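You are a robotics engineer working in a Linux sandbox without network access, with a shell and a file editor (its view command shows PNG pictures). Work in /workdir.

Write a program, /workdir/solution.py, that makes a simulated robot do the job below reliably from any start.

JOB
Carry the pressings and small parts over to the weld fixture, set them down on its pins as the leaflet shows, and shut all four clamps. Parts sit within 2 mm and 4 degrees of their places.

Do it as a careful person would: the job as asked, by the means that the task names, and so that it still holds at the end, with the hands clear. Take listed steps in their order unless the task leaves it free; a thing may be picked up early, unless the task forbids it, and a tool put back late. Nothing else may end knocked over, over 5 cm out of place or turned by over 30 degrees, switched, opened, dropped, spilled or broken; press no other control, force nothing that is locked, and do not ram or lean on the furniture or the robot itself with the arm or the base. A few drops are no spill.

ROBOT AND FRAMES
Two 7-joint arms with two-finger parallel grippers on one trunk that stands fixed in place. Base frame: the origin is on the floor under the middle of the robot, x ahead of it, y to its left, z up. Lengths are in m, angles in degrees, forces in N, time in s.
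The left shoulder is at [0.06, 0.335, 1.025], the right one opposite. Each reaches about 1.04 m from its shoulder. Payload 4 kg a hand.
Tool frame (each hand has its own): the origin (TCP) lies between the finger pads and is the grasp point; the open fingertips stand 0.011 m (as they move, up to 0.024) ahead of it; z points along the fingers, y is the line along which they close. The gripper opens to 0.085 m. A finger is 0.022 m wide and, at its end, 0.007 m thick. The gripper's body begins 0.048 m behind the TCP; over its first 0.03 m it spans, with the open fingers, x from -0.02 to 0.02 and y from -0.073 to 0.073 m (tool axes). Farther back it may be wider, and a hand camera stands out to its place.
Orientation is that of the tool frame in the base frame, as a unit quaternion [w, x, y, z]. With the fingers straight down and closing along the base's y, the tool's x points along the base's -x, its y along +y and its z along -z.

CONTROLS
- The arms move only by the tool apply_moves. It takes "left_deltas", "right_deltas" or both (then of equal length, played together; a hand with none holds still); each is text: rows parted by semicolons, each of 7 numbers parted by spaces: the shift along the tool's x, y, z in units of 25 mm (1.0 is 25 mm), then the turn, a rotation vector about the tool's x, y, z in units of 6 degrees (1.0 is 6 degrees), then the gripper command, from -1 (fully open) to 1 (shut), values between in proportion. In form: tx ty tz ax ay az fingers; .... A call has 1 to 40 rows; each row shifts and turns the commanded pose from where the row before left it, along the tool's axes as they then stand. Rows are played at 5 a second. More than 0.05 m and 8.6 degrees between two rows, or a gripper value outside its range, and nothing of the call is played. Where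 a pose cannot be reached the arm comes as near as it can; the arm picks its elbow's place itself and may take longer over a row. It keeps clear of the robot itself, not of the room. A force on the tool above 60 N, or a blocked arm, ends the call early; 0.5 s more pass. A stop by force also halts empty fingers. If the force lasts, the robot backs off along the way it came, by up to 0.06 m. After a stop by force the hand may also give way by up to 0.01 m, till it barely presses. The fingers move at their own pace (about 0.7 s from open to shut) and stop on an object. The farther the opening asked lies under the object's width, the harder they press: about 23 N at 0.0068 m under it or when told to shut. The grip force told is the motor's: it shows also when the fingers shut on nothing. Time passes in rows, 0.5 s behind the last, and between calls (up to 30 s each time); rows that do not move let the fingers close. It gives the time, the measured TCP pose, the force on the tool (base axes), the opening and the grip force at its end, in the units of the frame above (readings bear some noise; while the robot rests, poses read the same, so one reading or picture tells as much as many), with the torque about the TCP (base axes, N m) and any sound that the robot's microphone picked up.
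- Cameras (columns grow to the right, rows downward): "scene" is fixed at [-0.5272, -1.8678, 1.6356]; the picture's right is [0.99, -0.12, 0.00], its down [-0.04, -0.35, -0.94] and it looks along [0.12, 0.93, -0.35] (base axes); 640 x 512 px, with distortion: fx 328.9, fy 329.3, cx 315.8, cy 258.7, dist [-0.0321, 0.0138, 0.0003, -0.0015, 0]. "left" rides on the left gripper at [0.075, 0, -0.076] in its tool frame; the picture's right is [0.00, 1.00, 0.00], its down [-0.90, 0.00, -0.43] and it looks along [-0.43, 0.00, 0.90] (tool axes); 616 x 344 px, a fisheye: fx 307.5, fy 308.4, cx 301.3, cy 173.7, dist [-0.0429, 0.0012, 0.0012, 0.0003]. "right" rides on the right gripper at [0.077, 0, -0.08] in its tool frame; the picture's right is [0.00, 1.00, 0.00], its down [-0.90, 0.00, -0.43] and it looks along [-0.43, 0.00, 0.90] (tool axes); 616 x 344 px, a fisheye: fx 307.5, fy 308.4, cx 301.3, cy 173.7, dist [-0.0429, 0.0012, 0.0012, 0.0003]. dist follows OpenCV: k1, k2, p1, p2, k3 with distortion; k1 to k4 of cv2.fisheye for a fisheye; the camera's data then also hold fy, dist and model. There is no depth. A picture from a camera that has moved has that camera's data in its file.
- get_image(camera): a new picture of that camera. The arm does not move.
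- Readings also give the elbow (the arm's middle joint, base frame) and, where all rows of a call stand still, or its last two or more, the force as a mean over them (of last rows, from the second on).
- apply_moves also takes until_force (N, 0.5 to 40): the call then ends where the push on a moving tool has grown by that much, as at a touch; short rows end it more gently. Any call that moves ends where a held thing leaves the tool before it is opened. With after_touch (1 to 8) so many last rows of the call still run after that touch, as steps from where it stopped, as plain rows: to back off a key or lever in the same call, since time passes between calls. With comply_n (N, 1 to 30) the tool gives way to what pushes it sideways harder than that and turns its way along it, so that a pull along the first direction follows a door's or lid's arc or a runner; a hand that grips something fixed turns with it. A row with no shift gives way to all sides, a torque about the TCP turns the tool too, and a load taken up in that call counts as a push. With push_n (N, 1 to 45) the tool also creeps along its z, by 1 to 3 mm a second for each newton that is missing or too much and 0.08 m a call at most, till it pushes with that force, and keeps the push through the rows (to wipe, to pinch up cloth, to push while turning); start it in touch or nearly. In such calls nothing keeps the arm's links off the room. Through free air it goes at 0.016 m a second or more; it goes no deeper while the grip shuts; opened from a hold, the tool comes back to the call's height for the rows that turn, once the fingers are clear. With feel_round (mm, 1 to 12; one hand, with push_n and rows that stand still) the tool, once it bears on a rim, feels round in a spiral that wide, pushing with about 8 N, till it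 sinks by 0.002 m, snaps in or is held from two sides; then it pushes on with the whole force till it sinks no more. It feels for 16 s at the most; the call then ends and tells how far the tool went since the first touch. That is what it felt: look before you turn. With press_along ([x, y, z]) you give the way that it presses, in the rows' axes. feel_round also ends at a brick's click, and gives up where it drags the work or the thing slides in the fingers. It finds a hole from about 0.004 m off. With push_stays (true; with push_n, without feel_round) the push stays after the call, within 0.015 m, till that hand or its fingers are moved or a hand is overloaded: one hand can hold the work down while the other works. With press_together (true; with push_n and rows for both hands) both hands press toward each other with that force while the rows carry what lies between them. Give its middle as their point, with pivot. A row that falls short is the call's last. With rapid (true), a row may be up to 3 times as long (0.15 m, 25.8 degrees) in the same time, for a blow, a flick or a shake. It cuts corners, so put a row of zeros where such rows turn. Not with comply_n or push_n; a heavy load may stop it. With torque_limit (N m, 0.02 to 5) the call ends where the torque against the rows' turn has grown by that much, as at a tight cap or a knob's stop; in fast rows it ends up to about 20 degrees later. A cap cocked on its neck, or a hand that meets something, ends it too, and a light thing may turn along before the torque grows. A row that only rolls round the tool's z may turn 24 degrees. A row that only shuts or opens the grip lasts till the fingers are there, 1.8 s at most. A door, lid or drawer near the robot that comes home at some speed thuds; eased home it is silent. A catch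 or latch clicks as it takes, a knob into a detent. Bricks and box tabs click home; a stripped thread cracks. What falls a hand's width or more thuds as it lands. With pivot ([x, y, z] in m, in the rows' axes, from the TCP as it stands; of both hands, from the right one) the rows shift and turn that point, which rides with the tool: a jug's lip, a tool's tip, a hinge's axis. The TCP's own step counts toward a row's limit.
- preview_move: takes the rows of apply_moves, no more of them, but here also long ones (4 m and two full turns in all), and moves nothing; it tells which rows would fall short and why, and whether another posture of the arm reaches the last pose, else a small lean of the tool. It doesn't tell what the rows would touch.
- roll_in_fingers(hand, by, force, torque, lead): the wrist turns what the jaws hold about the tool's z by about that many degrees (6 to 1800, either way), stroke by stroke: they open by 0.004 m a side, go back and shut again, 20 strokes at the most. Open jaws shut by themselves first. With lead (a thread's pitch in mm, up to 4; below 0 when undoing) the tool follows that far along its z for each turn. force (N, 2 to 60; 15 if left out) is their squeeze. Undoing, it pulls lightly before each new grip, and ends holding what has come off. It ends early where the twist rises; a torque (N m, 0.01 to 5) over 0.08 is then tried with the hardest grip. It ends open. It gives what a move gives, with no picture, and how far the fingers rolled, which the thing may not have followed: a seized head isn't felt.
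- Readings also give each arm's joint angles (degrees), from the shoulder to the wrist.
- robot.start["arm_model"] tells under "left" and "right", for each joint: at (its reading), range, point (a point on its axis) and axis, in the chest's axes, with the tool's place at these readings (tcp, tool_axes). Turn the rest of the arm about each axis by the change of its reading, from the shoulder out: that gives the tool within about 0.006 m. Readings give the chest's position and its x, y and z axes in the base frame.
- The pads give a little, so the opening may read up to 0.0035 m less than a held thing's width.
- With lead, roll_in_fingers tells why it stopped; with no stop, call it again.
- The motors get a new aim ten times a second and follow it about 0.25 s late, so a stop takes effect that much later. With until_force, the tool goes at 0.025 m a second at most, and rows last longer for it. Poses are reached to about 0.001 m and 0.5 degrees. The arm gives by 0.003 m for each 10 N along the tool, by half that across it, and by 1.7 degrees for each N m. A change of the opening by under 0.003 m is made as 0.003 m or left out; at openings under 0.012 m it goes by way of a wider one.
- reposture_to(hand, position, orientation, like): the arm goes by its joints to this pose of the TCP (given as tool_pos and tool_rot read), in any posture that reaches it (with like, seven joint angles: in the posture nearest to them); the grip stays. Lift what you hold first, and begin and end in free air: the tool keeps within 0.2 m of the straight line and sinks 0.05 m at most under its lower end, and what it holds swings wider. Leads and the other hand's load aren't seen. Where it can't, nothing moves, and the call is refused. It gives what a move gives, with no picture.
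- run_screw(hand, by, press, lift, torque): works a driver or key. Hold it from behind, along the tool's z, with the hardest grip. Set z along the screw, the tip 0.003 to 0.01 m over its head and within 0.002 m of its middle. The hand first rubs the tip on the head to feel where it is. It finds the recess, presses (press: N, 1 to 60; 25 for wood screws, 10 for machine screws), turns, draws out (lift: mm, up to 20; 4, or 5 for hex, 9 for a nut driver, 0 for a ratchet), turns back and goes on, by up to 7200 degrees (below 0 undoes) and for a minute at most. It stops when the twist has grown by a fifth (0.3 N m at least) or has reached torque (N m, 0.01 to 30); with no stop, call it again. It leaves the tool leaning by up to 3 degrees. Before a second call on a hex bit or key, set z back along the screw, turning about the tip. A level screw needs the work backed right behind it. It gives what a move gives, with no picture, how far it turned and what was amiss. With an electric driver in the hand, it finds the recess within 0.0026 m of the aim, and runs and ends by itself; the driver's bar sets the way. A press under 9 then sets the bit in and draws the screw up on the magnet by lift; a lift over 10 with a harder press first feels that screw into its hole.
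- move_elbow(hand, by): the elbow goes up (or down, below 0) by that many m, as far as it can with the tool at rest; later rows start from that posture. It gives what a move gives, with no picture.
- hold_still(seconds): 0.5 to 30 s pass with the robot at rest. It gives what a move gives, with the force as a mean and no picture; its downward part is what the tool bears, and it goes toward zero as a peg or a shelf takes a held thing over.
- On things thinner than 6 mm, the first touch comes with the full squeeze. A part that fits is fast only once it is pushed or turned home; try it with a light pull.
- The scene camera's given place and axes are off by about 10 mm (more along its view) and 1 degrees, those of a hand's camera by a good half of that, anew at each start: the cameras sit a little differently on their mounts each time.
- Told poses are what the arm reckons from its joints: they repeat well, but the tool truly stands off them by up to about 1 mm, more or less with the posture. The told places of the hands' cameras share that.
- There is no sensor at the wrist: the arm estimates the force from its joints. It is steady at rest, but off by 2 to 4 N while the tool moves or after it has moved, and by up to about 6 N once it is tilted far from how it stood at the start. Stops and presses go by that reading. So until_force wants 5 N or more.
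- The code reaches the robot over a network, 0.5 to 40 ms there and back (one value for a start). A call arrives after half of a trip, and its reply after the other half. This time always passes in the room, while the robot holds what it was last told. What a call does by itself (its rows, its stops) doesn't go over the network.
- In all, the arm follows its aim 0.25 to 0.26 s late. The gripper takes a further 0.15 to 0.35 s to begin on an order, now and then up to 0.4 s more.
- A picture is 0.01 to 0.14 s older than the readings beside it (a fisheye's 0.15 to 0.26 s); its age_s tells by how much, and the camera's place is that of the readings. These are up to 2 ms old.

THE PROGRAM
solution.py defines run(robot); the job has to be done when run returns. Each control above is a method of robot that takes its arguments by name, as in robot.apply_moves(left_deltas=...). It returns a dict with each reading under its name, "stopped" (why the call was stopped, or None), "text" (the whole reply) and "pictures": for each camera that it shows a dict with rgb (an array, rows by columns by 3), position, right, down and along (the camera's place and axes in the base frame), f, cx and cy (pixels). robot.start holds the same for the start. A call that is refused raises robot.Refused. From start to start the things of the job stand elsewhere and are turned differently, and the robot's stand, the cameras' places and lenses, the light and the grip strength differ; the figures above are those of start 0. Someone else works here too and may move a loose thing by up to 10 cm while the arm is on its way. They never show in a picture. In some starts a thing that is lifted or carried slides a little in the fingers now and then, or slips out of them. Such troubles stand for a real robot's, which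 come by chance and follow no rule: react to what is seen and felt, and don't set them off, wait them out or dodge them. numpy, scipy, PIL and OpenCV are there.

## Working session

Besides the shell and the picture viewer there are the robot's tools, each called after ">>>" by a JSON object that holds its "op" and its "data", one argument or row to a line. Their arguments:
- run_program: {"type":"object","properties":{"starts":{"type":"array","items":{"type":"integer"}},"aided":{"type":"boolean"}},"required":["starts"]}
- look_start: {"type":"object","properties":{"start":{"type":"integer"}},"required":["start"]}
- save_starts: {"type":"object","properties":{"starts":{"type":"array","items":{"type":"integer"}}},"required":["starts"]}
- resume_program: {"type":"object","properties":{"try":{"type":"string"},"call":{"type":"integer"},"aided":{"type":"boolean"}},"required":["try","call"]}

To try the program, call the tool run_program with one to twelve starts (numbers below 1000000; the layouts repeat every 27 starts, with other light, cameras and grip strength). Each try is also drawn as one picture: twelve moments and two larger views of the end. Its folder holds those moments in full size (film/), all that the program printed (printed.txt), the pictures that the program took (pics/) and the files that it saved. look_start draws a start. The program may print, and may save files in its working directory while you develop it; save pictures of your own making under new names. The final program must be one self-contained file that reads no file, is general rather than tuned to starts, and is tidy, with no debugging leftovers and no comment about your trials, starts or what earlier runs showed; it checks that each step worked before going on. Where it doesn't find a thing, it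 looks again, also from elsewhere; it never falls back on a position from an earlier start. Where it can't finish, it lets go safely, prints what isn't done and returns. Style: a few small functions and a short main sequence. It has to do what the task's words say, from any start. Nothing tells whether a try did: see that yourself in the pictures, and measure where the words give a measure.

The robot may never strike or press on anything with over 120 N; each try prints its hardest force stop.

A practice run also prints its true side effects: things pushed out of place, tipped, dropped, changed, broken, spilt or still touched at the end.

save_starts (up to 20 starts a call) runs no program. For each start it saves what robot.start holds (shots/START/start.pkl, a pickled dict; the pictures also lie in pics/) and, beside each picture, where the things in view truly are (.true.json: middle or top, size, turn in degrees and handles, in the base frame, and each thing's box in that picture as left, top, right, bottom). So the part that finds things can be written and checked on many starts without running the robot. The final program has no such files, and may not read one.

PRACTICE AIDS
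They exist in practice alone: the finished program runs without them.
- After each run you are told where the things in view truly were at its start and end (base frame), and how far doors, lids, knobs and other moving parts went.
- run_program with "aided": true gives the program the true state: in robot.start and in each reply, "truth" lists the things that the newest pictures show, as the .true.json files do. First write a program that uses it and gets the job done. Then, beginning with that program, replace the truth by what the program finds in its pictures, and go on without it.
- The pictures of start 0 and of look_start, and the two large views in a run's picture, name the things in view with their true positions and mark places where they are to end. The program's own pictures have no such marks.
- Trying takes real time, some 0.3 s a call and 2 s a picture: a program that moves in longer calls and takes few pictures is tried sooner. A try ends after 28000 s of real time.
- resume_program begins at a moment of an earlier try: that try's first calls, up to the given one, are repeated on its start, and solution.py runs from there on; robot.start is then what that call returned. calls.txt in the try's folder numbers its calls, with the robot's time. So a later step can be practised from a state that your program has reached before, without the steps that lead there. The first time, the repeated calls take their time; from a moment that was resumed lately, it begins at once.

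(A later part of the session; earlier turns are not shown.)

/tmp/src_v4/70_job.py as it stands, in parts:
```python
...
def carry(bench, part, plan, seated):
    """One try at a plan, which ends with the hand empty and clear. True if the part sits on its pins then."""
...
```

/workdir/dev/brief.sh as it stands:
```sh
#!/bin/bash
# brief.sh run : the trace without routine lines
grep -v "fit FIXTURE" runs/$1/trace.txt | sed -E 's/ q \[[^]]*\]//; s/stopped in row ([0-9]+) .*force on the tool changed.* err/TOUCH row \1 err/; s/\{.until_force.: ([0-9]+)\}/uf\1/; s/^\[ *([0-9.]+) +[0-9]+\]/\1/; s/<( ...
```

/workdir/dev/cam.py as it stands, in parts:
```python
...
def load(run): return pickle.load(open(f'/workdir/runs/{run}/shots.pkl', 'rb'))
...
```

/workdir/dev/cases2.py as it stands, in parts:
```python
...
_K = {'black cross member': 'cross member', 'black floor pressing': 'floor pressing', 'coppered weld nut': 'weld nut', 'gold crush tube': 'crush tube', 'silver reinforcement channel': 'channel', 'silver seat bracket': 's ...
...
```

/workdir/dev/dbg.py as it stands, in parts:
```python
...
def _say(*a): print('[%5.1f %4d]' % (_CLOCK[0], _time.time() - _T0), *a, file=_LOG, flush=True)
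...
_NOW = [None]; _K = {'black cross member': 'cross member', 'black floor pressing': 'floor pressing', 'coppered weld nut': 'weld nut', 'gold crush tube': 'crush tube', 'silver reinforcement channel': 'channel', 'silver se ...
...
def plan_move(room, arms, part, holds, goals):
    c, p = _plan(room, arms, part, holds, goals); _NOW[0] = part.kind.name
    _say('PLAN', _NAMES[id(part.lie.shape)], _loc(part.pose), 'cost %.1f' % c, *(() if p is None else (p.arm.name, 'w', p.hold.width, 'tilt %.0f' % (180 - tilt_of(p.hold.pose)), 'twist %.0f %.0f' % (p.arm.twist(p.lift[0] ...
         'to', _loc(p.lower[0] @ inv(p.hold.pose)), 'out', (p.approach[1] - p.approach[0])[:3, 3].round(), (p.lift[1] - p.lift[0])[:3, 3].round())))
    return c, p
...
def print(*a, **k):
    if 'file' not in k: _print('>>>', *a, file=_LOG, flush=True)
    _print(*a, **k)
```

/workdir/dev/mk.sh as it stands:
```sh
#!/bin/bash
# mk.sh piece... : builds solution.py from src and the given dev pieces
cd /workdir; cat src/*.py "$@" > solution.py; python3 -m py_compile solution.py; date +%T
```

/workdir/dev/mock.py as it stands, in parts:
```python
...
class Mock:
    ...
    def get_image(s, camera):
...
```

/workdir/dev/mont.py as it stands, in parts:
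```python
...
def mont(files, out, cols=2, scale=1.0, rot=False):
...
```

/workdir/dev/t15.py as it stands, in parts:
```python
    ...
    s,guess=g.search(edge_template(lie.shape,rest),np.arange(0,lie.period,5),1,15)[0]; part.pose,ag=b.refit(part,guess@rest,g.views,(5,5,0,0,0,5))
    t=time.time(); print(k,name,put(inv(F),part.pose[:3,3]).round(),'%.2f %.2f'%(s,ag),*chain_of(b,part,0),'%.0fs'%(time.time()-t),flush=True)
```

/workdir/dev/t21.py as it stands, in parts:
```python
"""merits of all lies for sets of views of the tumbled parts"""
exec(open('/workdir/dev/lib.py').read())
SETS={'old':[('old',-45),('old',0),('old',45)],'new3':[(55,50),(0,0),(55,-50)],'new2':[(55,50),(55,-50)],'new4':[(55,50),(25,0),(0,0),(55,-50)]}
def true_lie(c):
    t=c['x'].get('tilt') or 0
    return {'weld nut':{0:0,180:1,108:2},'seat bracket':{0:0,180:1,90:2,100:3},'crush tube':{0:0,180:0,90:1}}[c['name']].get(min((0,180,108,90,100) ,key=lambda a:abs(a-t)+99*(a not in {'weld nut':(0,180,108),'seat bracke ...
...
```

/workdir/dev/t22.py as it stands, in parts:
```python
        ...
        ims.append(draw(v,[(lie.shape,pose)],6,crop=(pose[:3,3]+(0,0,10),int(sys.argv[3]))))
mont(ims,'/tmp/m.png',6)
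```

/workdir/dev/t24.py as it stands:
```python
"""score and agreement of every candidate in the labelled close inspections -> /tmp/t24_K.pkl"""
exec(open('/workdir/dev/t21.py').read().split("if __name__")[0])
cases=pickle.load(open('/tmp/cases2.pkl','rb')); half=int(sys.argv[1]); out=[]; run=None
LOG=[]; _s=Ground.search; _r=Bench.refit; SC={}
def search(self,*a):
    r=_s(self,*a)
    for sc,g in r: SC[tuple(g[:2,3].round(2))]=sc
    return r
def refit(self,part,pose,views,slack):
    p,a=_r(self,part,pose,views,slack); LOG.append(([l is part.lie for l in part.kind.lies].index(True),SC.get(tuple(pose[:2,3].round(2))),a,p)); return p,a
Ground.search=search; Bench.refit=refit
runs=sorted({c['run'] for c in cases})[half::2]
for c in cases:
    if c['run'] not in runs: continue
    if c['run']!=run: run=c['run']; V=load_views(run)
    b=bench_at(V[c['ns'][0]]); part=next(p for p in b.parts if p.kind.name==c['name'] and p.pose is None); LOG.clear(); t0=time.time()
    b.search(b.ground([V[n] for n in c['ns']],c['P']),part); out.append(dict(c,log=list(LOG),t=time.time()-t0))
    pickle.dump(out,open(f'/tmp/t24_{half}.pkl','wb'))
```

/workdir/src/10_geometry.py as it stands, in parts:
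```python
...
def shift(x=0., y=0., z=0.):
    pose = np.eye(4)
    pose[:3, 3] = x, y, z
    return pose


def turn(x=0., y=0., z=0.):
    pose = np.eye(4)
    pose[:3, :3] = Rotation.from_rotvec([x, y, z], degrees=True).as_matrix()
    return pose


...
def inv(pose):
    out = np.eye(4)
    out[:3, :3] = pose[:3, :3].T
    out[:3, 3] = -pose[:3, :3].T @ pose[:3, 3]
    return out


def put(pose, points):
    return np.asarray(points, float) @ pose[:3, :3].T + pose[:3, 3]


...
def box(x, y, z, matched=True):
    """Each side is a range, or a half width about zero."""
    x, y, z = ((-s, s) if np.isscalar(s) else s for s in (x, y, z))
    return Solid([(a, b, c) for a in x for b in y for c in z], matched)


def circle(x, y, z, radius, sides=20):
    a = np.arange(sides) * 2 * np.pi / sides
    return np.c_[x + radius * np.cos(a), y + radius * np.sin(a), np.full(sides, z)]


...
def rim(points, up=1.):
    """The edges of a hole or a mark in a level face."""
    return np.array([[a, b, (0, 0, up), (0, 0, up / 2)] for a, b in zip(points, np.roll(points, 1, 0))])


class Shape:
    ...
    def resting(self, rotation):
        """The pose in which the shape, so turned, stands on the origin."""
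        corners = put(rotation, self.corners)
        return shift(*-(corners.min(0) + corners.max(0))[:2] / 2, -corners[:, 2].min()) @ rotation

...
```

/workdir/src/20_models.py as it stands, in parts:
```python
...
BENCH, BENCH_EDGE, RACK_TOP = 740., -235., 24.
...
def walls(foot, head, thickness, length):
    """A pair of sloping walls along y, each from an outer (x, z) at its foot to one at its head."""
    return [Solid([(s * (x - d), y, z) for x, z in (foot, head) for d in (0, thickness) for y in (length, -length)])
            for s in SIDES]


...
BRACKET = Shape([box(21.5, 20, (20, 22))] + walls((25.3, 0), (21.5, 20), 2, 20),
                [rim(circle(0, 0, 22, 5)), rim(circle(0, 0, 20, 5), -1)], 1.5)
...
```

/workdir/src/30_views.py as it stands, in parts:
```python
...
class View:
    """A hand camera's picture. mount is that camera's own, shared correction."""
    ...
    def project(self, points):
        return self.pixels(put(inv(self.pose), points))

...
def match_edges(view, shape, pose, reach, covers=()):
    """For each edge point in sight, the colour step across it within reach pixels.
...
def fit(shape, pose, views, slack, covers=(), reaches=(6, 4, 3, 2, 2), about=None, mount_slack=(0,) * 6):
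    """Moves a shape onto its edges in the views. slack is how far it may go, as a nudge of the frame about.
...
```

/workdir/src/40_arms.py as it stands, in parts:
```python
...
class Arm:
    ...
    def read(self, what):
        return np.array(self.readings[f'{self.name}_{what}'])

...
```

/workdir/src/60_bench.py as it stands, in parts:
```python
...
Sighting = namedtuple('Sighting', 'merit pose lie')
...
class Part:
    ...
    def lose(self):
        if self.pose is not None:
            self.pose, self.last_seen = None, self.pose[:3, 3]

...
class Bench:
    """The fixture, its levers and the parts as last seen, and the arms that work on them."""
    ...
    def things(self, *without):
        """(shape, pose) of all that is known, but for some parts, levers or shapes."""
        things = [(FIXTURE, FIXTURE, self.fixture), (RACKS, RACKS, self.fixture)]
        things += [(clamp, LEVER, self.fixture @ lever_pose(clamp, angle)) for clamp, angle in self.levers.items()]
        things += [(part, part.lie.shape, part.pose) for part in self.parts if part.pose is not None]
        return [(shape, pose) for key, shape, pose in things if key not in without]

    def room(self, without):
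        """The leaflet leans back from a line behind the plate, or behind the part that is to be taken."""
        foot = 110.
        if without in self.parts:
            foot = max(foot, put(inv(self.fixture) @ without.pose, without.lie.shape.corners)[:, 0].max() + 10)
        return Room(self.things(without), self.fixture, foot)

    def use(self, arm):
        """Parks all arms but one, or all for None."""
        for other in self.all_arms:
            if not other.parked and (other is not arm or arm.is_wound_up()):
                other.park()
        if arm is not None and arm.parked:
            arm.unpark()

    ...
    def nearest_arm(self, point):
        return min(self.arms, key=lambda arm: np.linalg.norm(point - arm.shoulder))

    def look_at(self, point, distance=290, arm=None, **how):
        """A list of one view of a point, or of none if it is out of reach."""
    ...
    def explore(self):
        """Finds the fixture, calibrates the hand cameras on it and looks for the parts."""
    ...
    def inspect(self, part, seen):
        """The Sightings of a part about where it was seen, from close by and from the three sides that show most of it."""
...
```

```bash
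cd /workdir; pkill -f t24.py; python3 - <<'EOF'
s=open('dev/lib.py').read()
a=s.index('def load_views'); b=s.index('def draw(')
s=s[:a]+'''class load_views:
    def __init__(s, run, mounts=None):
        s.shots = unpickle(f'/workdir/runs/{run}/shots.pkl'); s.mounts = mounts or {p['cam']: p['mount'] for p in s.shots}
    def __len__(s): return len(s.shots)
    def __getitem__(s, n):
        if isinstance(n, slice): return [s[k] for k in range(len(s))[n]]
        p = dict(s.shots[n])
        if p['rgb'].ndim < 3: p['rgb'] = cv2.imdecode(p['rgb'], 1)
        v = View(p, s.mounts[p['cam']], tool_of(p['read'], p['cam']), p['read'][p['cam'] + '_width'] * 1000)
        v.truth = p.get('truth'); v.cam = p['cam']; v.tag = p['tag']; v.read = p['read']; v.state = p.get('state'); v.number = n; return v
'''+s[b:]
open('dev/lib.py','w').write(s)
EOF
export OMP_NUM_THREADS=1 OPENBLAS_NUM_THREADS=1; (timeout 560 python3 dev/t24.py 0 &  timeout 560 python3 dev/t24.py 1; wait) 2>&1 | tail
cat > dev/t25.py <<'EOF'
exec(open('/workdir/dev/t21.py').read().split("if __name__")[0])
O=sum((pickle.load(open(f'/tmp/t24_{h}.pkl','rb')) for h in (0,1)),[]); print(len(O),'%.1f s each'%np.mean([c['t'] for c in O]))
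from collections import defaultdict
for w in eval(sys.argv[1]):
    T=defaultdict(list); wrong=[]
    for c in O:
        m=defaultdict(float)
        for k,s,a,p in c['log']:
            if a==a and s is not None: m[k]=max(m[k],(1-w)*s+w*a)
        if c['x'] is None: T[c['name'],'ghost'].append(max(m.values(),default=0)); continue
        t=c['x'].get('tilt') or 0; L=true_lie(c)
        if 120<t<170 or 8<t<80: T[c['name'],'lean'].append(max(m.values(),default=0)); continue
        T[c['name'],str(L)].append(m[L]); o=max([v for k,v in m.items() if k!=L],default=0); T[c['name'],str(L)+' margin'].append(m[L]-o)
        if m[L]-o<.03: wrong.append((c['run'],c['ns'][0],L,round(m[L],2),round(o,2)))
    print('w',w)
    for k in sorted(T): print('  %-14s %-9s n%2d '%(*k,len(T[k])),np.percentile(T[k],[0,10,50,90,100]).round(2))
    print(wrong)
EOF
python3 dev/t25.py "[.5,.75,1]"
```

```text
156 3.1 s each
w 0.5
  crush tube     0         n 5  [0.8  0.8  0.81 0.85 0.85]
  crush tube     0 margin  n 5  [0.54 0.54 0.56 0.61 0.62]
  crush tube     1         n 8  [0.62 0.63 0.67 0.68 0.69]
  crush tube     1 margin  n 8  [0.45 0.47 0.5  0.57 0.67]
  crush tube     ghost     n 4  [0.19 0.19 0.21 0.64 0.82]
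  seat bracket   0         n14  [0.6  0.62 0.68 0.72 0.73]
  seat bracket   0 margin  n14  [0.32 0.36 0.41 0.45 0.46]
  seat bracket   1         n 7  [0.46 0.48 0.52 0.55 0.56]
  seat bracket   1 margin  n 7  [0.2  0.21 0.23 0.26 0.27]
  seat bracket   2         n13  [0.39 0.41 0.42 0.46 0.53]
  seat bracket   2 margin  n13  [0.21 0.21 0.23 0.26 0.27]
  seat bracket   ghost     n18  [0.11 0.19 0.23 0.35 0.4 ]
  seat bracket   lean      n 2  [0.39 0.39 0.4  0.4  0.4 ]
  weld nut       0         n33  [0.64 0.67 0.72 0.74 0.76]
  weld nut       0 margin  n33  [0.16 0.19 0.22 0.25 0.27]
  weld nut       1         n 7  [0.59 0.62 0.65 0.68 0.69]
  weld nut       1 margin  n 7  [0.14 0.16 0.19 0.21 0.21]
  weld nut       2         n32  [0.37 0.42 0.51 0.57 0.6 ]
  weld nut       2 margin  n32  [0.04 0.08 0.16 0.22 0.24]
  weld nut       ghost     n13  [0.   0.04 0.26 0.31 0.35]
[]
w 0.75
  crush tube     0         n 5  [0.82 0.83 0.85 0.88 0.89]
  crush tube     0 margin  n 5  [0.61 0.61 0.64 0.69 0.7 ]
  crush tube     1         n 8  [0.66 0.67 0.68 0.71 0.72]
  crush tube     1 margin  n 8  [0.49 0.5  0.55 0.62 0.67]
  crush tube     ghost     n 4  [0.13 0.14 0.19 0.66 0.84]
  seat bracket   0         n14  [0.62 0.66 0.73 0.78 0.79]
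  seat bracket   0 margin  n14  [0.34 0.43 0.49 0.54 0.55]
  seat bracket   1         n 7  [0.44 0.45 0.5  0.54 0.54]
  seat bracket   1 margin  n 7  [0.21 0.22 0.24 0.26 0.26]
  seat bracket   2         n13  [0.36 0.36 0.38 0.44 0.51]
  seat bracket   2 margin  n13  [0.17 0.18 0.22 0.25 0.31]
  seat bracket   ghost     n18  [0.07 0.14 0.19 0.35 0.38]
  seat bracket   lean      n 2  [0.37 0.37 0.38 0.38 0.38]
  weld nut       0         n33  [0.65 0.69 0.74 0.79 0.8 ]
  weld nut       0 margin  n33  [0.22 0.26 0.31 0.35 0.38]
  weld nut       1         n 7  [0.51 0.57 0.61 0.66 0.66]
  weld nut       1 margin  n 7  [0.18 0.21 0.23 0.27 0.29]
  weld nut       2         n32  [0.32 0.4  0.51 0.6  0.63]
  weld nut       2 margin  n32  [0.03 0.11 0.22 0.29 0.33]
  weld nut       ghost     n13  [0.   0.03 0.23 0.3  0.32]
[('022_start6', 148, 2, np.float64(0.32), np.float64(0.29))]
w 1
  crush tube     0         n 5  [0.85 0.85 0.89 0.92 0.93]
  crush tube     0 margin  n 5  [0.68 0.68 0.73 0.77 0.78]
  crush tube     1         n 8  [0.68 0.68 0.7  0.76 0.77]
  crush tube     1 margin  n 8  [0.51 0.55 0.59 0.67 0.68]
  crush tube     ghost     n 4  [0.1  0.11 0.17 0.68 0.87]
  seat bracket   0         n14  [0.63 0.69 0.76 0.83 0.85]
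  seat bracket   0 margin  n14  [0.36 0.5  0.57 0.62 0.65]
  seat bracket   1         n 7  [0.4  0.41 0.48 0.52 0.53]
  seat bracket   1 margin  n 7  [0.19 0.21 0.24 0.25 0.27]
  seat bracket   2         n13  [0.31 0.32 0.35 0.42 0.49]
  seat bracket   2 margin  n13  [0.13 0.15 0.19 0.25 0.32]
  seat bracket   ghost     n18  [0.04 0.09 0.17 0.37 0.41]
  seat bracket   lean      n 2  [0.35 0.35 0.35 0.36 0.36]
  weld nut       0         n33  [0.66 0.7  0.77 0.83 0.85]
  weld nut       0 margin  n33  [0.29 0.32 0.39 0.45 0.48]
  weld nut       1         n 7  [0.43 0.51 0.58 0.63 0.64]
  weld nut       1 margin  n 7  [0.2  0.22 0.28 0.32 0.35]
  weld nut       2         n32  [0.27 0.37 0.52 0.63 0.66]
  weld nut       2 margin  n32  [0.01 0.13 0.26 0.36 0.43]
  weld nut       ghost     n13  [0.   0.02 0.2  0.29 0.3 ]
[('022_start6', 148, 2, np.float64(0.27), np.float64(0.26))]
```

```bash
cd /workdir; cat > dev/t26.py <<'EOF'
exec(open('/workdir/dev/t21.py').read().split("if __name__")[0])
O=sum((pickle.load(open(f'/tmp/t24_{h}.pkl','rb')) for h in (0,1)),[]); ims=[]
sel=[c for c in O if c['x'] and eval(sys.argv[1],dict(n=c['name'],t=c['x'].get('tilt') or 0))][eval(sys.argv[2])]
for c in sel:
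    V=load_views(c['run']); b=bench_at(V[c['ns'][0]]); part=next(p for p in b.parts if p.kind.name==c['name'] and p.pose is None)
    k,s,a,p=max((l for l in c['log'] if l[2]==l[2] and l[1] is not None),key=lambda l:l[1]+l[2]); part.lie=part.kind.lies[k]; print(c['run'],c['ns'],k,'%.2f %.2f'%(s,a),c['x']['tilt'],c['x']['centre'])
    for n in c['ns']:
        v=V[n]; sh=part.lie.shape; im=draw(v,[],SC:=int(sys.argv[4])); i,ac,m,w=match_edges(v,sh,p,2,b.things(part)); u=v.project(put(p,sh.points[i])); ok=w*(abs(((u-m)*ac).sum(1))<1)
        for q,o in zip((u+.5)*SC-.5,ok): cv2.circle(im,tuple((q*16).astype(int)),16,(0,int(255*o),int(255*(1-o))),-1,cv2.LINE_AA,4)
        x,y=((v.project(put(p,sh.corners).mean(0))+.5)*SC).astype(int); r=int(sys.argv[3])*SC; ims.append(np.pad(im,((r,r),(r,r),(0,0)))[y:y+2*r,x:x+2*r])
mont(ims,'/tmp/m.png',3)
EOF
python3 dev/t26.py "n=='seat bracket' and t==90" "slice(0,13,5)" 62 4
```

```text
022_start12 (120, 121, 122) 2 0.48 0.34 90 [0.621, -0.279, 0.76]
022_start6 (260, 261, 262) 2 0.48 0.32 90 [0.609, 0.44, 0.76]
022_start14 (209, 210, 211) 2 0.51 0.42 90 [0.604, -0.529, 0.76]
```

View /tmp/m.png

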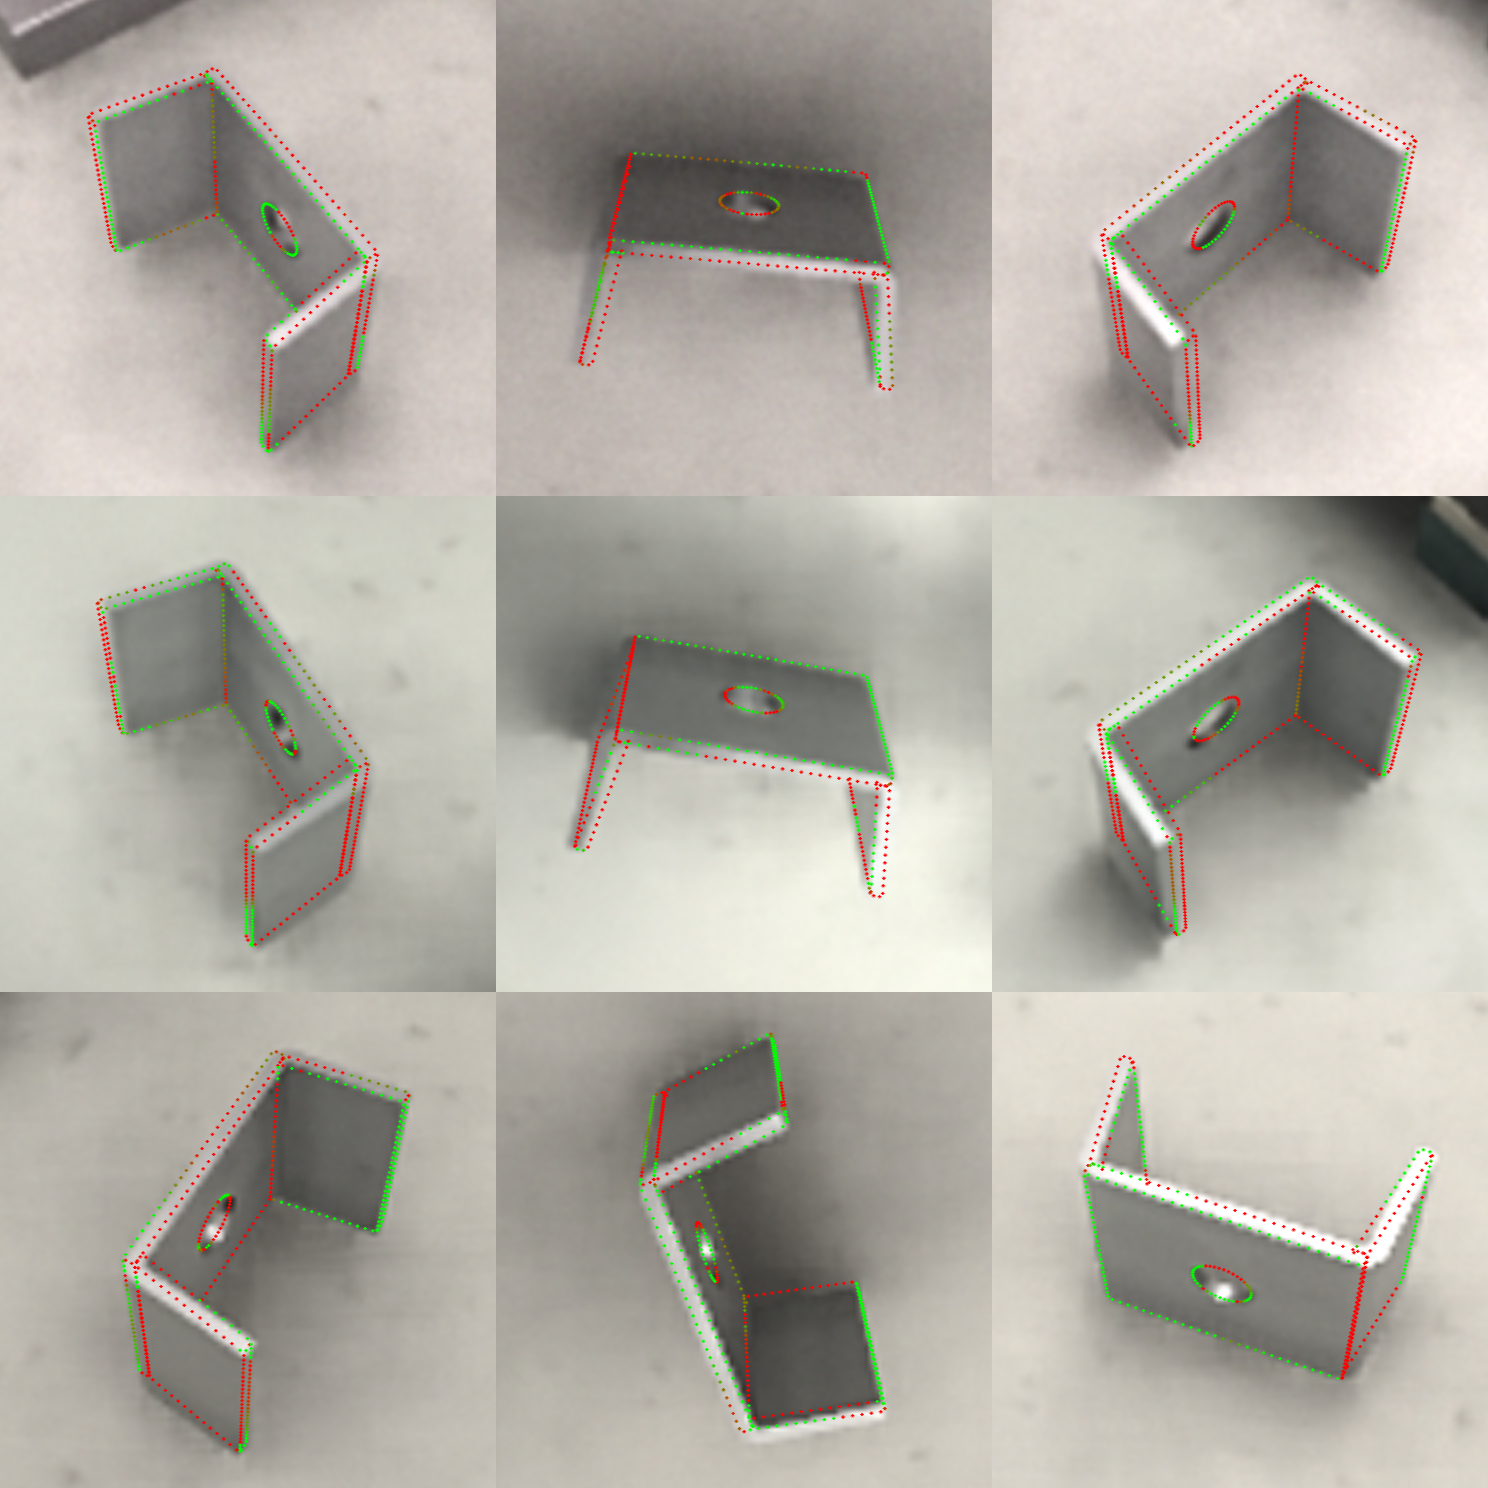

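```bash
cd /workdir; cat > dev/t27.py <<'EOF'
exec(open('/workdir/dev/t21.py').read().split("if __name__")[0])
O=sum((pickle.load(open(f'/tmp/t24_{h}.pkl','rb')) for h in (0,1)),[]); C=[]
for L,n in ((0,4),(1,4),(2,6)):
    sel=[c for c in O if c['x'] and c['name']=='seat bracket' and true_lie(c)==L and (c['x'].get('tilt') or 0) in (0,90,180)]
    for c in sel[::max(1,len(sel)//n)][:n]:
        V=load_views(c['run']); k,s,a,p=max((l for l in c['log'] if l[2]==l[2] and l[1] is not None),key=lambda l:l[1]+l[2])
        R=[shift(),turn(x=180),turn(x=90)][L]; C.append((L,[V[n] for n in c['ns']],p@BRACKET.resting(R)))
def make(q):
    a,f,t,h,l,r,u=q
    return Shape([box(a,l,(h-t,h))]+walls((f,0),(u,h-t),t,l),[rim(circle(0,0,h,r)),rim(circle(0,0,h-t,r),-1)],1.5)
def score(q):
    sh=make(q); return np.array([fit(sh,p,W,(2,2,2,.3,.3,2),(),(3,2,2))[1] for L,W,p in C])
q=np.array([21.5,25.3,2,22,20,5,21.5]); best=score(q); print(best.round(2),best.mean())
for step in (.6,.6,.3,.3):
    for d in list(np.eye(7))+[np.array([1,0,0,0,0,0,1.])]:
        for sg in (1,-1):
            s=score(q+sg*step*d)
            if s.mean()>best.mean()+.001: q,best=q+sg*step*d,s; break
    print(q,best.round(2),best.mean(),flush=True)
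EOF
timeout 550 python3 dev/t27.py
```

```text
[0.54 0.62 0.36 0.74 0.34 0.38 0.38 0.38 0.35 0.49 0.35 0.37 0.36 0.36] 0.4303545180057436
[22.1 25.3  1.4 21.4 20.   5.  22.1] [0.53 0.62 0.49 0.72 0.46 0.49 0.53 0.43 0.41 0.63 0.45 0.4  0.4  0.48] 0.5039703431809575
[21.5 25.3  0.8 20.8 20.   5.  22.7] [0.58 0.62 0.5  0.67 0.55 0.5  0.59 0.48 0.46 0.76 0.57 0.56 0.36 0.62] 0.5588284301013376
[21.5 25.3  0.8 20.8 20.   5.  22.7] [0.58 0.62 0.5  0.67 0.55 0.5  0.59 0.48 0.46 0.76 0.57 0.56 0.36 0.62] 0.5588284301013376
[21.5 25.3  0.8 20.8 20.   5.  22.7] [0.58 0.62 0.5  0.67 0.55 0.5  0.59 0.48 0.46 0.76 0.57 0.56 0.36 0.62] 0.5588284301013376
```

```bash
cd /workdir; python3 - <<'EOF'
import pickle,numpy as np
O=sum((pickle.load(open(f'/tmp/t24_{h}.pkl','rb')) for h in (0,1)),[])
for c in O:
    if c['x'] is None or 120<(c['x'].get('tilt') or 0)<170:
        l=[(round(float((s+a)/2),2),k,p[:3,3].round()) for k,s,a,p in c['log'] if a==a and s is not None]
        if l and max(x[0] for x in l)>.3: print(c['run'],c['ns'][0],c['name'],c['x'] and c['x']['tilt'],c['P'].round(),max(l,key=lambda x:x[0]))
EOF
awk '/look #190 /,/look #230 /' runs/022_start12/trace.txt | grep -v 'move\|reposture' | cut -c1-150 | awk '/look/{if($0~/inspect/)print; next}{print}'
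```

```text
022_start12 197 seat bracket 159 [ 597. -177.  748.] (0.4, 1, array([ 597., -179.,  750.]))
022_start12 232 seat bracket 159 [ 597. -176.  747.] (0.39, 1, array([ 597., -179.,  750.]))
022_start12 273 crush tube None [ 553. -306.  754.] (0.82, 0, array([ 553., -308.,  740.]))
022_start16 248 seat bracket None [ 210. -644.  763.] (0.4, 2, array([ 205., -655.,  740.]))
022_start6 293 seat bracket None [ 591. -454.  761.] (0.31, 2, array([ 593., -455.,  757.]))
022_start14 54 weld nut None [631. 109. 805.] (0.32, 2, array([635., 102., 794.]))
022_start14 75 weld nut None [749. 107. 776.] (0.35, 2, array([731.,  94., 764.]))
022_start14 180 seat bracket None [ 899. -144.  764.] (0.33, 3, array([ 928., -137.,  740.]))
022_start14 199 seat bracket None [ 901. -144.  764.] (0.34, 3, array([ 928., -136.,  740.]))
022_start14 221 seat bracket None [ 900. -144.  763.] (0.36, 3, array([ 900., -137.,  740.]))
022_start14 248 seat bracket None [ 899. -144.  765.] (0.34, 3, array([ 928., -137.,  740.]))
[1865.6 3101]   skim -109,-257:42 -103,-246:42 -97,-236:42 -91,-226:58 -85,-215:58 -79,-205:58 -73,-195:58 -67,-185:81 -61,-174:161 -55,-164:169 -49,-
[1891.7 3138] DROP seat bracket over -93,-227
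[1891.7 3138] SEEK seat bracket
[1899.0 3156]   match search<seek BRACKET 0.43 [ 201.8 -180.2   -0. ] yaw 99.2 tilt 0.0
[1899.0 3162]   match search<seek BRACKET1 0.38 [-117.7 -156.6   -0. ] yaw 28.0 tilt 0.0
[1930.2 3212] look #194 right inspect<seek TRUE [ 78.4 261.   11. ] yaw 108.0 tilt 0; [-119.2 -159.7   21. ] yaw 113.0 tilt 159
[1940.0 3224] look #195 right inspect<seek TRUE [ 78.4 261.   11. ] yaw 108.0 tilt 0; [-119.2 -159.7   21. ] yaw 113.0 tilt 159
[1946.2 3232] look #196 right inspect<seek TRUE [ 78.4 261.   11. ] yaw 108.0 tilt 0; [-119.2 -159.7   21. ] yaw 113.0 tilt 159
[1956.7 3248] look #197 right inspect<seek TRUE [ 78.4 261.   11. ] yaw 108.0 tilt 0; [-119.2 -159.7   21. ] yaw 113.0 tilt 159
[1965.1 3259] look #198 right inspect<seek TRUE [ 78.4 261.   11. ] yaw 108.0 tilt 0; [-119.2 -159.7   21. ] yaw 113.0 tilt 159
[1971.4 3268] look #199 right inspect<seek TRUE [ 78.4 261.   11. ] yaw 108.0 tilt 0; [-119.2 -159.7   21. ] yaw 113.0 tilt 159
[2036.3 3356]   match search<seek BRACKET 0.43 [-118.3 -159.2   -0. ] yaw 24.8 tilt 0.0
[2122.6 3516]   match search<seek BRACKET 0.41 [-118.3 -159.1   -0. ] yaw 24.8 tilt 0.0
[2203.6 3657]   match search<seek BRACKET 0.49 [-117.6 -158.2   -0. ] yaw 24.3 tilt 0.0
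[2247.7 3736] look #227 left inspect<seek TRUE [ 78.4 261.   11. ] yaw 108.0 tilt 0; [-119.2 -159.7   21. ] yaw 113.0 tilt 159
[2257.1 3748] look #228 left inspect<seek TRUE [ 78.4 261.   11. ] yaw 108.0 tilt 0; [-119.2 -159.7   21. ] yaw 113.0 tilt 159
[2263.0 3756] look #229 left inspect<seek TRUE [ 78.4 261.   11. ] yaw 108.0 tilt 0; [-119.2 -159.7   21. ] yaw 113.0 tilt 159
[2265.3 3765] SOUGHT seat bracket False
>>> GAVE UP seat bracket not found
[2265.3 3765] SEEK seat bracket
```

```bash
cd /workdir; cat > dev/exp_lean.py <<'EOF'


# ---- experiment: leave small parts leaning on the plate's edge and inspect them
def run(robot):
    bench = Bench(robot); bench.explore(); rng = np.random.default_rng(int(abs(bench.parts[0].pose[1, 3]) * 1000))
    by = lambda n: [p for p in bench.parts if p.kind.name == n and p.pose is not None]
    spots = [((-101, 25), 180), ((-101, -30), 180), ((-101, 165), 180), ((-101, -165), 180), ((-55, 189), 90), ((-55, -189), -90), ((50, 189), 90), ((50, -189), -90)]
    for part in by('seat bracket') + by('weld nut') + by('channel'):
        _NOW[0] = name = part.kind.name; room = bench.room(part); goals = []
        for (x, y), out in spots:
            for _ in range(10):
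                d = rng.uniform(*{'weld nut': (1, 5), 'seat bracket': (1, 12), 'channel': (4, 60)}[name])
                pose = bench.fixture @ shift(x, y, 19) @ turn(z=out) @ shift(x=d) @ turn(z=rng.uniform(0, 360))
                if room.tree.query(put(pose, part.lie.shape.skin))[0].min() > 2 and put(inv(bench.fixture) @ pose, part.lie.shape.corners)[:, 0].min() > -225: goals.append((rng.uniform(0, 8), pose))
        cost, plan = plan_move(room, bench.arms, part, part.lie.holds, goals)
        if plan is None: continue
        carry(bench, part, plan, False); place = part.pose[:3, 3]; part.lose()
        if not bench.look_at(place, swing=-40): continue
        t = robot.get_image(camera=bench.nearest_arm(place).name).get('truth') or []; t = t['things'] if isinstance(t, dict) else t
        t = [x for x in t if _K.get(x['name']) == name]
        if not t: continue
        x = min(t, key=lambda x: np.linalg.norm(np.array(x['centre']) * 1000 - place)); _say('SEEK', name); _say('LEANS', x); bench.look_at(place, swing=40)
        pose = shift(*np.array(x['centre'][:2]) * 1000 + rng.normal(0, 2, 2), BENCH) @ turn(z=(x.get('yaw') or 0) + 90)
        bench.inspect(part, Sighting(.5, pose, part.kind.lies[0])); part.lie, part.pose = part.kind.lies[0], shift(z=4) @ pose
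    bench.use(None)
EOF
(EXP=exp_lean.py timeout 550 python3 dev/mock.py 5 2>&1 | tail -3 | cut -c1-300) ; python3 dev/story.py mock5 ALL | cut -c1-200; dev/mk.sh dev/dbg.py dev/exp_lean.py
```

```text
MOCK 5 clock 221 bad [('floor pressing', '[  0.3 383.8  24.4] yaw 90.0 tilt 0.0'), ('channel', '[-159.   165.     0.4] yaw -161.5 tilt 0.0'), ('cross member', '[  -0.  -385.1   24.4] yaw 90.0 tilt 0.0'), ('crush tube', '[-136.9  -95.     0.4] yaw 105.0 tilt 0.0'), ('seat bracket', '[-109.9  -30.    
== mock5

51.6 BRACKET -149,245 y74 c1.7 l w48 t20>-110,-30| W47.9
81.7 BRACKET 26,-284 y120 c4.2 r w40 t20>-55,-200| W40.1
104.2 NUT -176,43 y52 c0.8 r w19 t20>-55,191| W21.4
136.3 NUT -85,-234 y-2 c1.4 l w19 t28>-103,-30| W21.4
168.2 CHANNEL -165,-346 y-1 c15.1 r w31 t20>-159,165| W31.2 >>> MOCK 5 clock 221 bad [('floor pressing', '[0.3 383.8 24.
16:20:47
```

>>> {"op": "run_program", "data": {
  "starts": [1,4,7,9,10,13],
  "aided": true
}}

```text
start 1: the program ran to its end; ended at 491 s after 258 calls; force stops 0; side effects: none; picture: runs/023_start1/film.png
truly, at the start (base frame, m): black floor pressing middle [0.715, 0.42, 0.777], turned 0.0 degrees; silver reinforcement channel middle [0.749, -0.452, 0.748], turned 152.0 degrees; black cross member middle [0.715, -0.355, 0.779], turned 0.0 degrees; gold crush tube middle [0.529, 0.136, 0.753], turned 88.0 degrees; silver seat bracket middle [0.675, 0.523, 0.751], turned 67.0 degrees; coppered weld nut middle [0.57, -0.06, 0.747], turned 140.0 degrees; gold crush tube middle [0.739, 0.26, 0.753], turned 89.0 degrees; silver seat bracket middle [0.812, -0.228, 0.751], turned 76.0 degrees; coppered weld nut middle [0.697, -0.3, 0.747], turned -21.0 degrees; right front clamp lever middle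 [0.6, -0.078, 0.805], turned to 95.0 degrees (shut 0.0, open 95.0); left front clamp lever middle [0.6, 0.138, 0.805], turned to 95.0 degrees (shut 0.0, open 95.0); right end clamp lever middle [0.715, -0.173, 0.835], turned to 95.0 degrees (shut 0.0, open 95.0); left end clamp lever middle [0.715, 0.233, 0.835], turned to 95.0 degrees (shut 0.0, open 95.0)
truly, at the end (base frame, m): black floor pressing middle [0.715, 0.42, 0.777], turned 0.0 degrees; silver reinforcement channel middle [0.584, 0.194, 0.788], turned -76.0 degrees; black cross member middle [0.715, -0.355, 0.779], turned 0.0 degrees; gold crush tube middle [0.529, 0.136, 0.753], turned 88.0 degrees; silver seat bracket middle [0.559, 0.066, 0.751], turned 170.0 degrees; coppered weld nut middle [0.661, 0.237, 0.751], turned -176.0 degrees; gold crush tube middle [0.739, 0.26, 0.753], turned 89.0 degrees; silver seat bracket middle [0.653, -0.167, 0.759], turned 49.0 degrees; coppered weld nut middle [0.597, 0.009, 0.751], turned 94.0 degrees
truly, parts that move: right front clamp lever turns from 0 (shut) to 95 (open) degrees: 95 at the start, 95 to 95 on the way, 95 at the end; left front clamp lever turns from 0 (shut) to 95 (open) degrees: 95 at the start, 95 to 95 on the way, 95 at the end; right end clamp lever turns from 0 (shut) to 95 (open) degrees: 95 at the start, 95 to 95 on the way, 95 at the end; left end clamp lever turns from 0 (shut) to 95 (open) degrees: 95 at the start, 95 to 95 on the way, 95 at the end

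start 4: the program ran to its end; ended at 445 s after 247 calls; force stops 0; side effects: none; picture: runs/023_start4/film.png
truly, at the start (base frame, m): black floor pressing middle [0.715, 0.37, 0.777], turned 0.0 degrees; silver reinforcement channel middle [0.526, -0.388, 0.748], turned -92.0 degrees; black cross member middle [0.715, -0.405, 0.779], turned 0.0 degrees; gold crush tube middle [0.547, -0.025, 0.753], turned -32.0 degrees; silver seat bracket middle [0.693, 0.256, 0.751], turned -130.0 degrees; coppered weld nut middle [0.531, 0.14, 0.747], turned -57.0 degrees; gold crush tube middle [0.796, 0.228, 0.753], turned -129.0 degrees; silver seat bracket middle [0.874, -0.279, 0.751], turned -126.0 degrees; coppered weld nut middle [0.554, -0.217, 0.747], turned 135.0 degrees; right front clamp lever middle [0.6, -0.128, 0.805], turned to 95.0 degrees (shut 0.0, open 95.0); left front clamp lever middle [0.6, 0.088, 0.805], turned to 95.0 degrees (shut 0.0, open 95.0); right end clamp lever middle [0.715, -0.223, 0.835], turned to 95.0 degrees (shut 0.0, open 95.0); left end clamp lever middle [0.715, 0.183, 0.835], turned to 95.0 degrees (shut 0.0, open 95.0)
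truly, at the end (base frame, m): black floor pressing middle [0.715, 0.37, 0.777], turned 0.0 degrees; silver reinforcement channel middle [0.6, -0.195, 0.786], turned 98.0 degrees; black cross member middle [0.715, -0.405, 0.779], turned 0.0 degrees; gold crush tube middle [0.547, -0.025, 0.753], turned -32.0 degrees; silver seat bracket middle [0.669, 0.175, 0.759], turned -132.0 degrees; coppered weld nut middle [0.569, -0.032, 0.746], turned -125.0 degrees; gold crush tube middle [0.796, 0.228, 0.753], turned -129.0 degrees; silver seat bracket middle [0.824, -0.29, 0.751], turned -128.0 degrees; coppered weld nut middle [0.58, 0.007, 0.746], turned 9.0 degrees
truly, parts that move: right front clamp lever turns from 0 (shut) to 95 (open) degrees: 95 at the start, 95 to 95 on the way, 95 at the end; left front clamp lever turns from 0 (shut) to 95 (open) degrees: 95 at the start, 95 to 95 on the way, 95 at the end; right end clamp lever turns from 0 (shut) to 95 (open) degrees: 95 at the start, 95 to 95 on the way, 95 at the end; left end clamp lever turns from 0 (shut) to 95 (open) degrees: 95 at the start, 95 to 95 on the way, 95 at the end

start 7: the program ran to its end; ended at 466 s after 248 calls; force stops 0; side effects: none; picture: runs/023_start7/film.png
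truly, at the start (base frame, m): black floor pressing middle [0.682, 0.335, 0.777], turned 5.0 degrees; silver reinforcement channel middle [0.65, -0.556, 0.748], turned -179.0 degrees; black cross member middle [0.715, -0.455, 0.779], turned 0.0 degrees; gold crush tube middle [0.632, 0.213, 0.753], turned 124.0 degrees; silver seat bracket middle [0.72, 0.258, 0.751], turned -95.0 degrees; coppered weld nut middle [0.573, -0.055, 0.747], turned 166.0 degrees; gold crush tube middle [0.541, 0.017, 0.753], turned 173.0 degrees; silver seat bracket middle [0.857, -0.23, 0.751], turned -33.0 degrees; coppered weld nut middle [0.594, 0.0, 0.747], turned -123.0 degrees; right front clamp lever middle [0.6, -0.178, 0.805], turned to 95.0 degrees (shut 0.0, open 95.0); left front clamp lever middle [0.6, 0.038, 0.805], turned to 95.0 degrees (shut 0.0, open 95.0); left end clamp lever middle [0.715, 0.133, 0.835], turned to 95.0 degrees (shut 0.0, open 95.0); right end clamp lever middle [0.715, -0.273, 0.835], turned to 95.0 degrees (shut 0.0, open 95.0)
truly, at the end (base frame, m): black floor pressing middle [0.682, 0.335, 0.777], turned 5.0 degrees; silver reinforcement channel middle [0.618, 0.176, 0.748], turned -152.0 degrees; black cross member middle [0.715, -0.455, 0.779], turned 0.0 degrees; gold crush tube middle [0.632, 0.213, 0.753], turned 124.0 degrees; silver seat bracket middle [0.716, 0.266, 0.763], turned 96.0 degrees; coppered weld nut middle [0.584, 0.103, 0.746], turned -46.0 degrees; gold crush tube middle [0.541, 0.017, 0.753], turned 173.0 degrees; silver seat bracket middle [0.615, -0.037, 0.759], turned -89.0 degrees; coppered weld nut middle [0.574, -0.106, 0.746], turned 73.0 degrees
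truly, parts that move: right front clamp lever turns from 0 (shut) to 95 (open) degrees: 95 at the start, 95 to 95 on the way, 95 at the end; left front clamp lever turns from 0 (shut) to 95 (open) degrees: 95 at the start, 95 to 95 on the way, 95 at the end; left end clamp lever turns from 0 (shut) to 95 (open) degrees: 95 at the start, 95 to 95 on the way, 95 at the end; right end clamp lever turns from 0 (shut) to 95 (open) degrees: 95 at the start, 95 to 95 on the way, 95 at the end

start 9: the program ran to its end; ended at 543 s after 262 calls; force stops 0; side effects: none; picture: runs/023_start9/film.png
truly, at the start (base frame, m): black floor pressing middle [0.715, 0.37, 0.777], turned 0.0 degrees; silver reinforcement channel middle [0.568, -0.344, 0.748], turned -84.0 degrees; black cross member middle [0.715, -0.405, 0.779], turned 0.0 degrees; gold crush tube middle [0.616, 0.24, 0.753], turned -31.0 degrees; silver seat bracket middle [0.837, 0.19, 0.751], turned 16.0 degrees; coppered weld nut middle [0.736, 0.252, 0.747], turned -68.0 degrees; gold crush tube middle [0.543, -0.097, 0.753], turned 103.0 degrees; silver seat bracket middle [0.759, -0.285, 0.751], turned 42.0 degrees; coppered weld nut middle [0.512, 0.019, 0.747], turned -48.0 degrees; right front clamp lever middle [0.6, -0.128, 0.805], turned to 95.0 degrees (shut 0.0, open 95.0); left front clamp lever middle [0.6, 0.088, 0.805], turned to 95.0 degrees (shut 0.0, open 95.0); left end clamp lever middle [0.715, 0.183, 0.835], turned to 95.0 degrees (shut 0.0, open 95.0); right end clamp lever middle [0.715, -0.223, 0.835], turned to 95.0 degrees (shut 0.0, open 95.0)
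truly, at the end (base frame, m): black floor pressing middle [0.715, 0.37, 0.777], turned 0.0 degrees; silver reinforcement channel middle [0.567, 0.003, 0.764], turned -66.0 degrees; black cross member middle [0.715, -0.405, 0.779], turned 0.0 degrees; gold crush tube middle [0.616, 0.24, 0.753], turned -31.0 degrees; silver seat bracket middle [0.658, 0.169, 0.759], turned 12.0 degrees; coppered weld nut middle [0.597, 0.144, 0.751], turned -93.0 degrees; gold crush tube middle [0.543, -0.097, 0.753], turned 103.0 degrees; silver seat bracket middle [0.539, -0.054, 0.751], turned -173.0 degrees; coppered weld nut middle [0.58, -0.048, 0.747], turned -132.0 degrees
truly, parts that move: right front clamp lever turns from 0 (shut) to 95 (open) degrees: 95 at the start, 95 to 95 on the way, 95 at the end; left front clamp lever turns from 0 (shut) to 95 (open) degrees: 95 at the start, 95 to 95 on the way, 95 at the end; left end clamp lever turns from 0 (shut) to 95 (open) degrees: 95 at the start, 95 to 95 on the way, 95 at the end; right end clamp lever turns from 0 (shut) to 95 (open) degrees: 95 at the start, 95 to 95 on the way, 95 at the end

start 10: the program ran to its end; ended at 443 s after 247 calls; force stops 0; side effects: none; picture: runs/023_start10/film.png
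truly, at the start (base frame, m): black floor pressing middle [0.726, 0.343, 0.777], turned 11.0 degrees; silver reinforcement channel middle [0.532, -0.436, 0.748], turned 86.0 degrees; black cross member middle [0.715, -0.455, 0.779], turned 0.0 degrees; gold crush tube middle [0.53, 0.198, 0.753], turned 47.0 degrees; silver seat bracket middle [0.642, 0.238, 0.751], turned -57.0 degrees; coppered weld nut middle [0.532, 0.14, 0.747], turned -52.0 degrees; gold crush tube middle [0.502, 0.255, 0.753], turned 129.0 degrees; silver seat bracket middle [0.65, -0.342, 0.751], turned -58.0 degrees; coppered weld nut middle [0.521, -0.097, 0.747], turned -7.0 degrees; right front clamp lever middle [0.6, -0.178, 0.805], turned to 95.0 degrees (shut 0.0, open 95.0); right end clamp lever middle [0.715, -0.273, 0.835], turned to 95.0 degrees (shut 0.0, open 95.0); left front clamp lever middle [0.6, 0.038, 0.805], turned to 95.0 degrees (shut 0.0, open 95.0); left end clamp lever middle [0.715, 0.133, 0.835], turned to 95.0 degrees (shut 0.0, open 95.0)
truly, at the end (base frame, m): black floor pressing middle [0.726, 0.343, 0.777], turned 11.0 degrees; silver reinforcement channel middle [0.652, -0.3, 0.8], turned -173.0 degrees; black cross member middle [0.715, -0.455, 0.779], turned 0.0 degrees; gold crush tube middle [0.53, 0.198, 0.753], turned 47.0 degrees; silver seat bracket middle [0.66, 0.124, 0.759], turned 15.0 degrees; coppered weld nut middle [0.604, 0.091, 0.754], turned -88.0 degrees; gold crush tube middle [0.502, 0.255, 0.753], turned 129.0 degrees; silver seat bracket middle [0.54, -0.051, 0.751], turned -169.0 degrees; coppered weld nut middle [0.587, 0.096, 0.751], turned 111.0 degrees
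truly, parts that move: right front clamp lever turns from 0 (shut) to 95 (open) degrees: 95 at the start, 95 to 95 on the way, 95 at the end; right end clamp lever turns from 0 (shut) to 95 (open) degrees: 95 at the start, 95 to 95 on the way, 95 at the end; left front clamp lever turns from 0 (shut) to 95 (open) degrees: 95 at the start, 95 to 95 on the way, 95 at the end; left end clamp lever turns from 0 (shut) to 95 (open) degrees: 95 at the start, 95 to 95 on the way, 95 at the end

start 13: the program ran to its end; ended at 391 s after 184 calls; force stops 0; side effects: none; picture: runs/023_start13/film.png
truly, at the start (base frame, m): black floor pressing middle [0.715, 0.37, 0.777], turned 0.0 degrees; silver reinforcement channel middle [0.628, -0.529, 0.748], turned 1.0 degrees; black cross member middle [0.715, -0.405, 0.779], turned 0.0 degrees; gold crush tube middle [0.596, 0.269, 0.753], turned -7.0 degrees; silver seat bracket middle [0.558, 0.112, 0.751], turned 94.0 degrees; coppered weld nut middle [0.845, 0.238, 0.747], turned -60.0 degrees; gold crush tube middle [0.574, 0.229, 0.753], turned 86.0 degrees; silver seat bracket middle [0.716, -0.277, 0.751], turned 30.0 degrees; coppered weld nut middle [0.872, -0.319, 0.747], turned 6.0 degrees; left front clamp lever middle [0.6, 0.088, 0.805], turned to 95.0 degrees (shut 0.0, open 95.0); right front clamp lever middle [0.6, -0.128, 0.805], turned to 95.0 degrees (shut 0.0, open 95.0); left end clamp lever middle [0.715, 0.183, 0.835], turned to 95.0 degrees (shut 0.0, open 95.0); right end clamp lever middle [0.715, -0.223, 0.835], turned to 95.0 degrees (shut 0.0, open 95.0)
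truly, at the end (base frame, m): 
truly, parts that move: left front clamp lever turns from 0 (shut) to 95 (open) degrees: 95 at the start, 95 to 95 on the way, 95 at the end; right front clamp lever turns from 0 (shut) to 95 (open) degrees: 95 at the start, 95 to 95 on the way, 95 at the end; left end clamp lever turns from 0 (shut) to 95 (open) degrees: 95 at the start, 95 to 95 on the way, 95 at the end; right end clamp lever turns from 0 (shut) to 95 (open) degrees: 95 at the start, 95 to 95 on the way, 95 at the end
```

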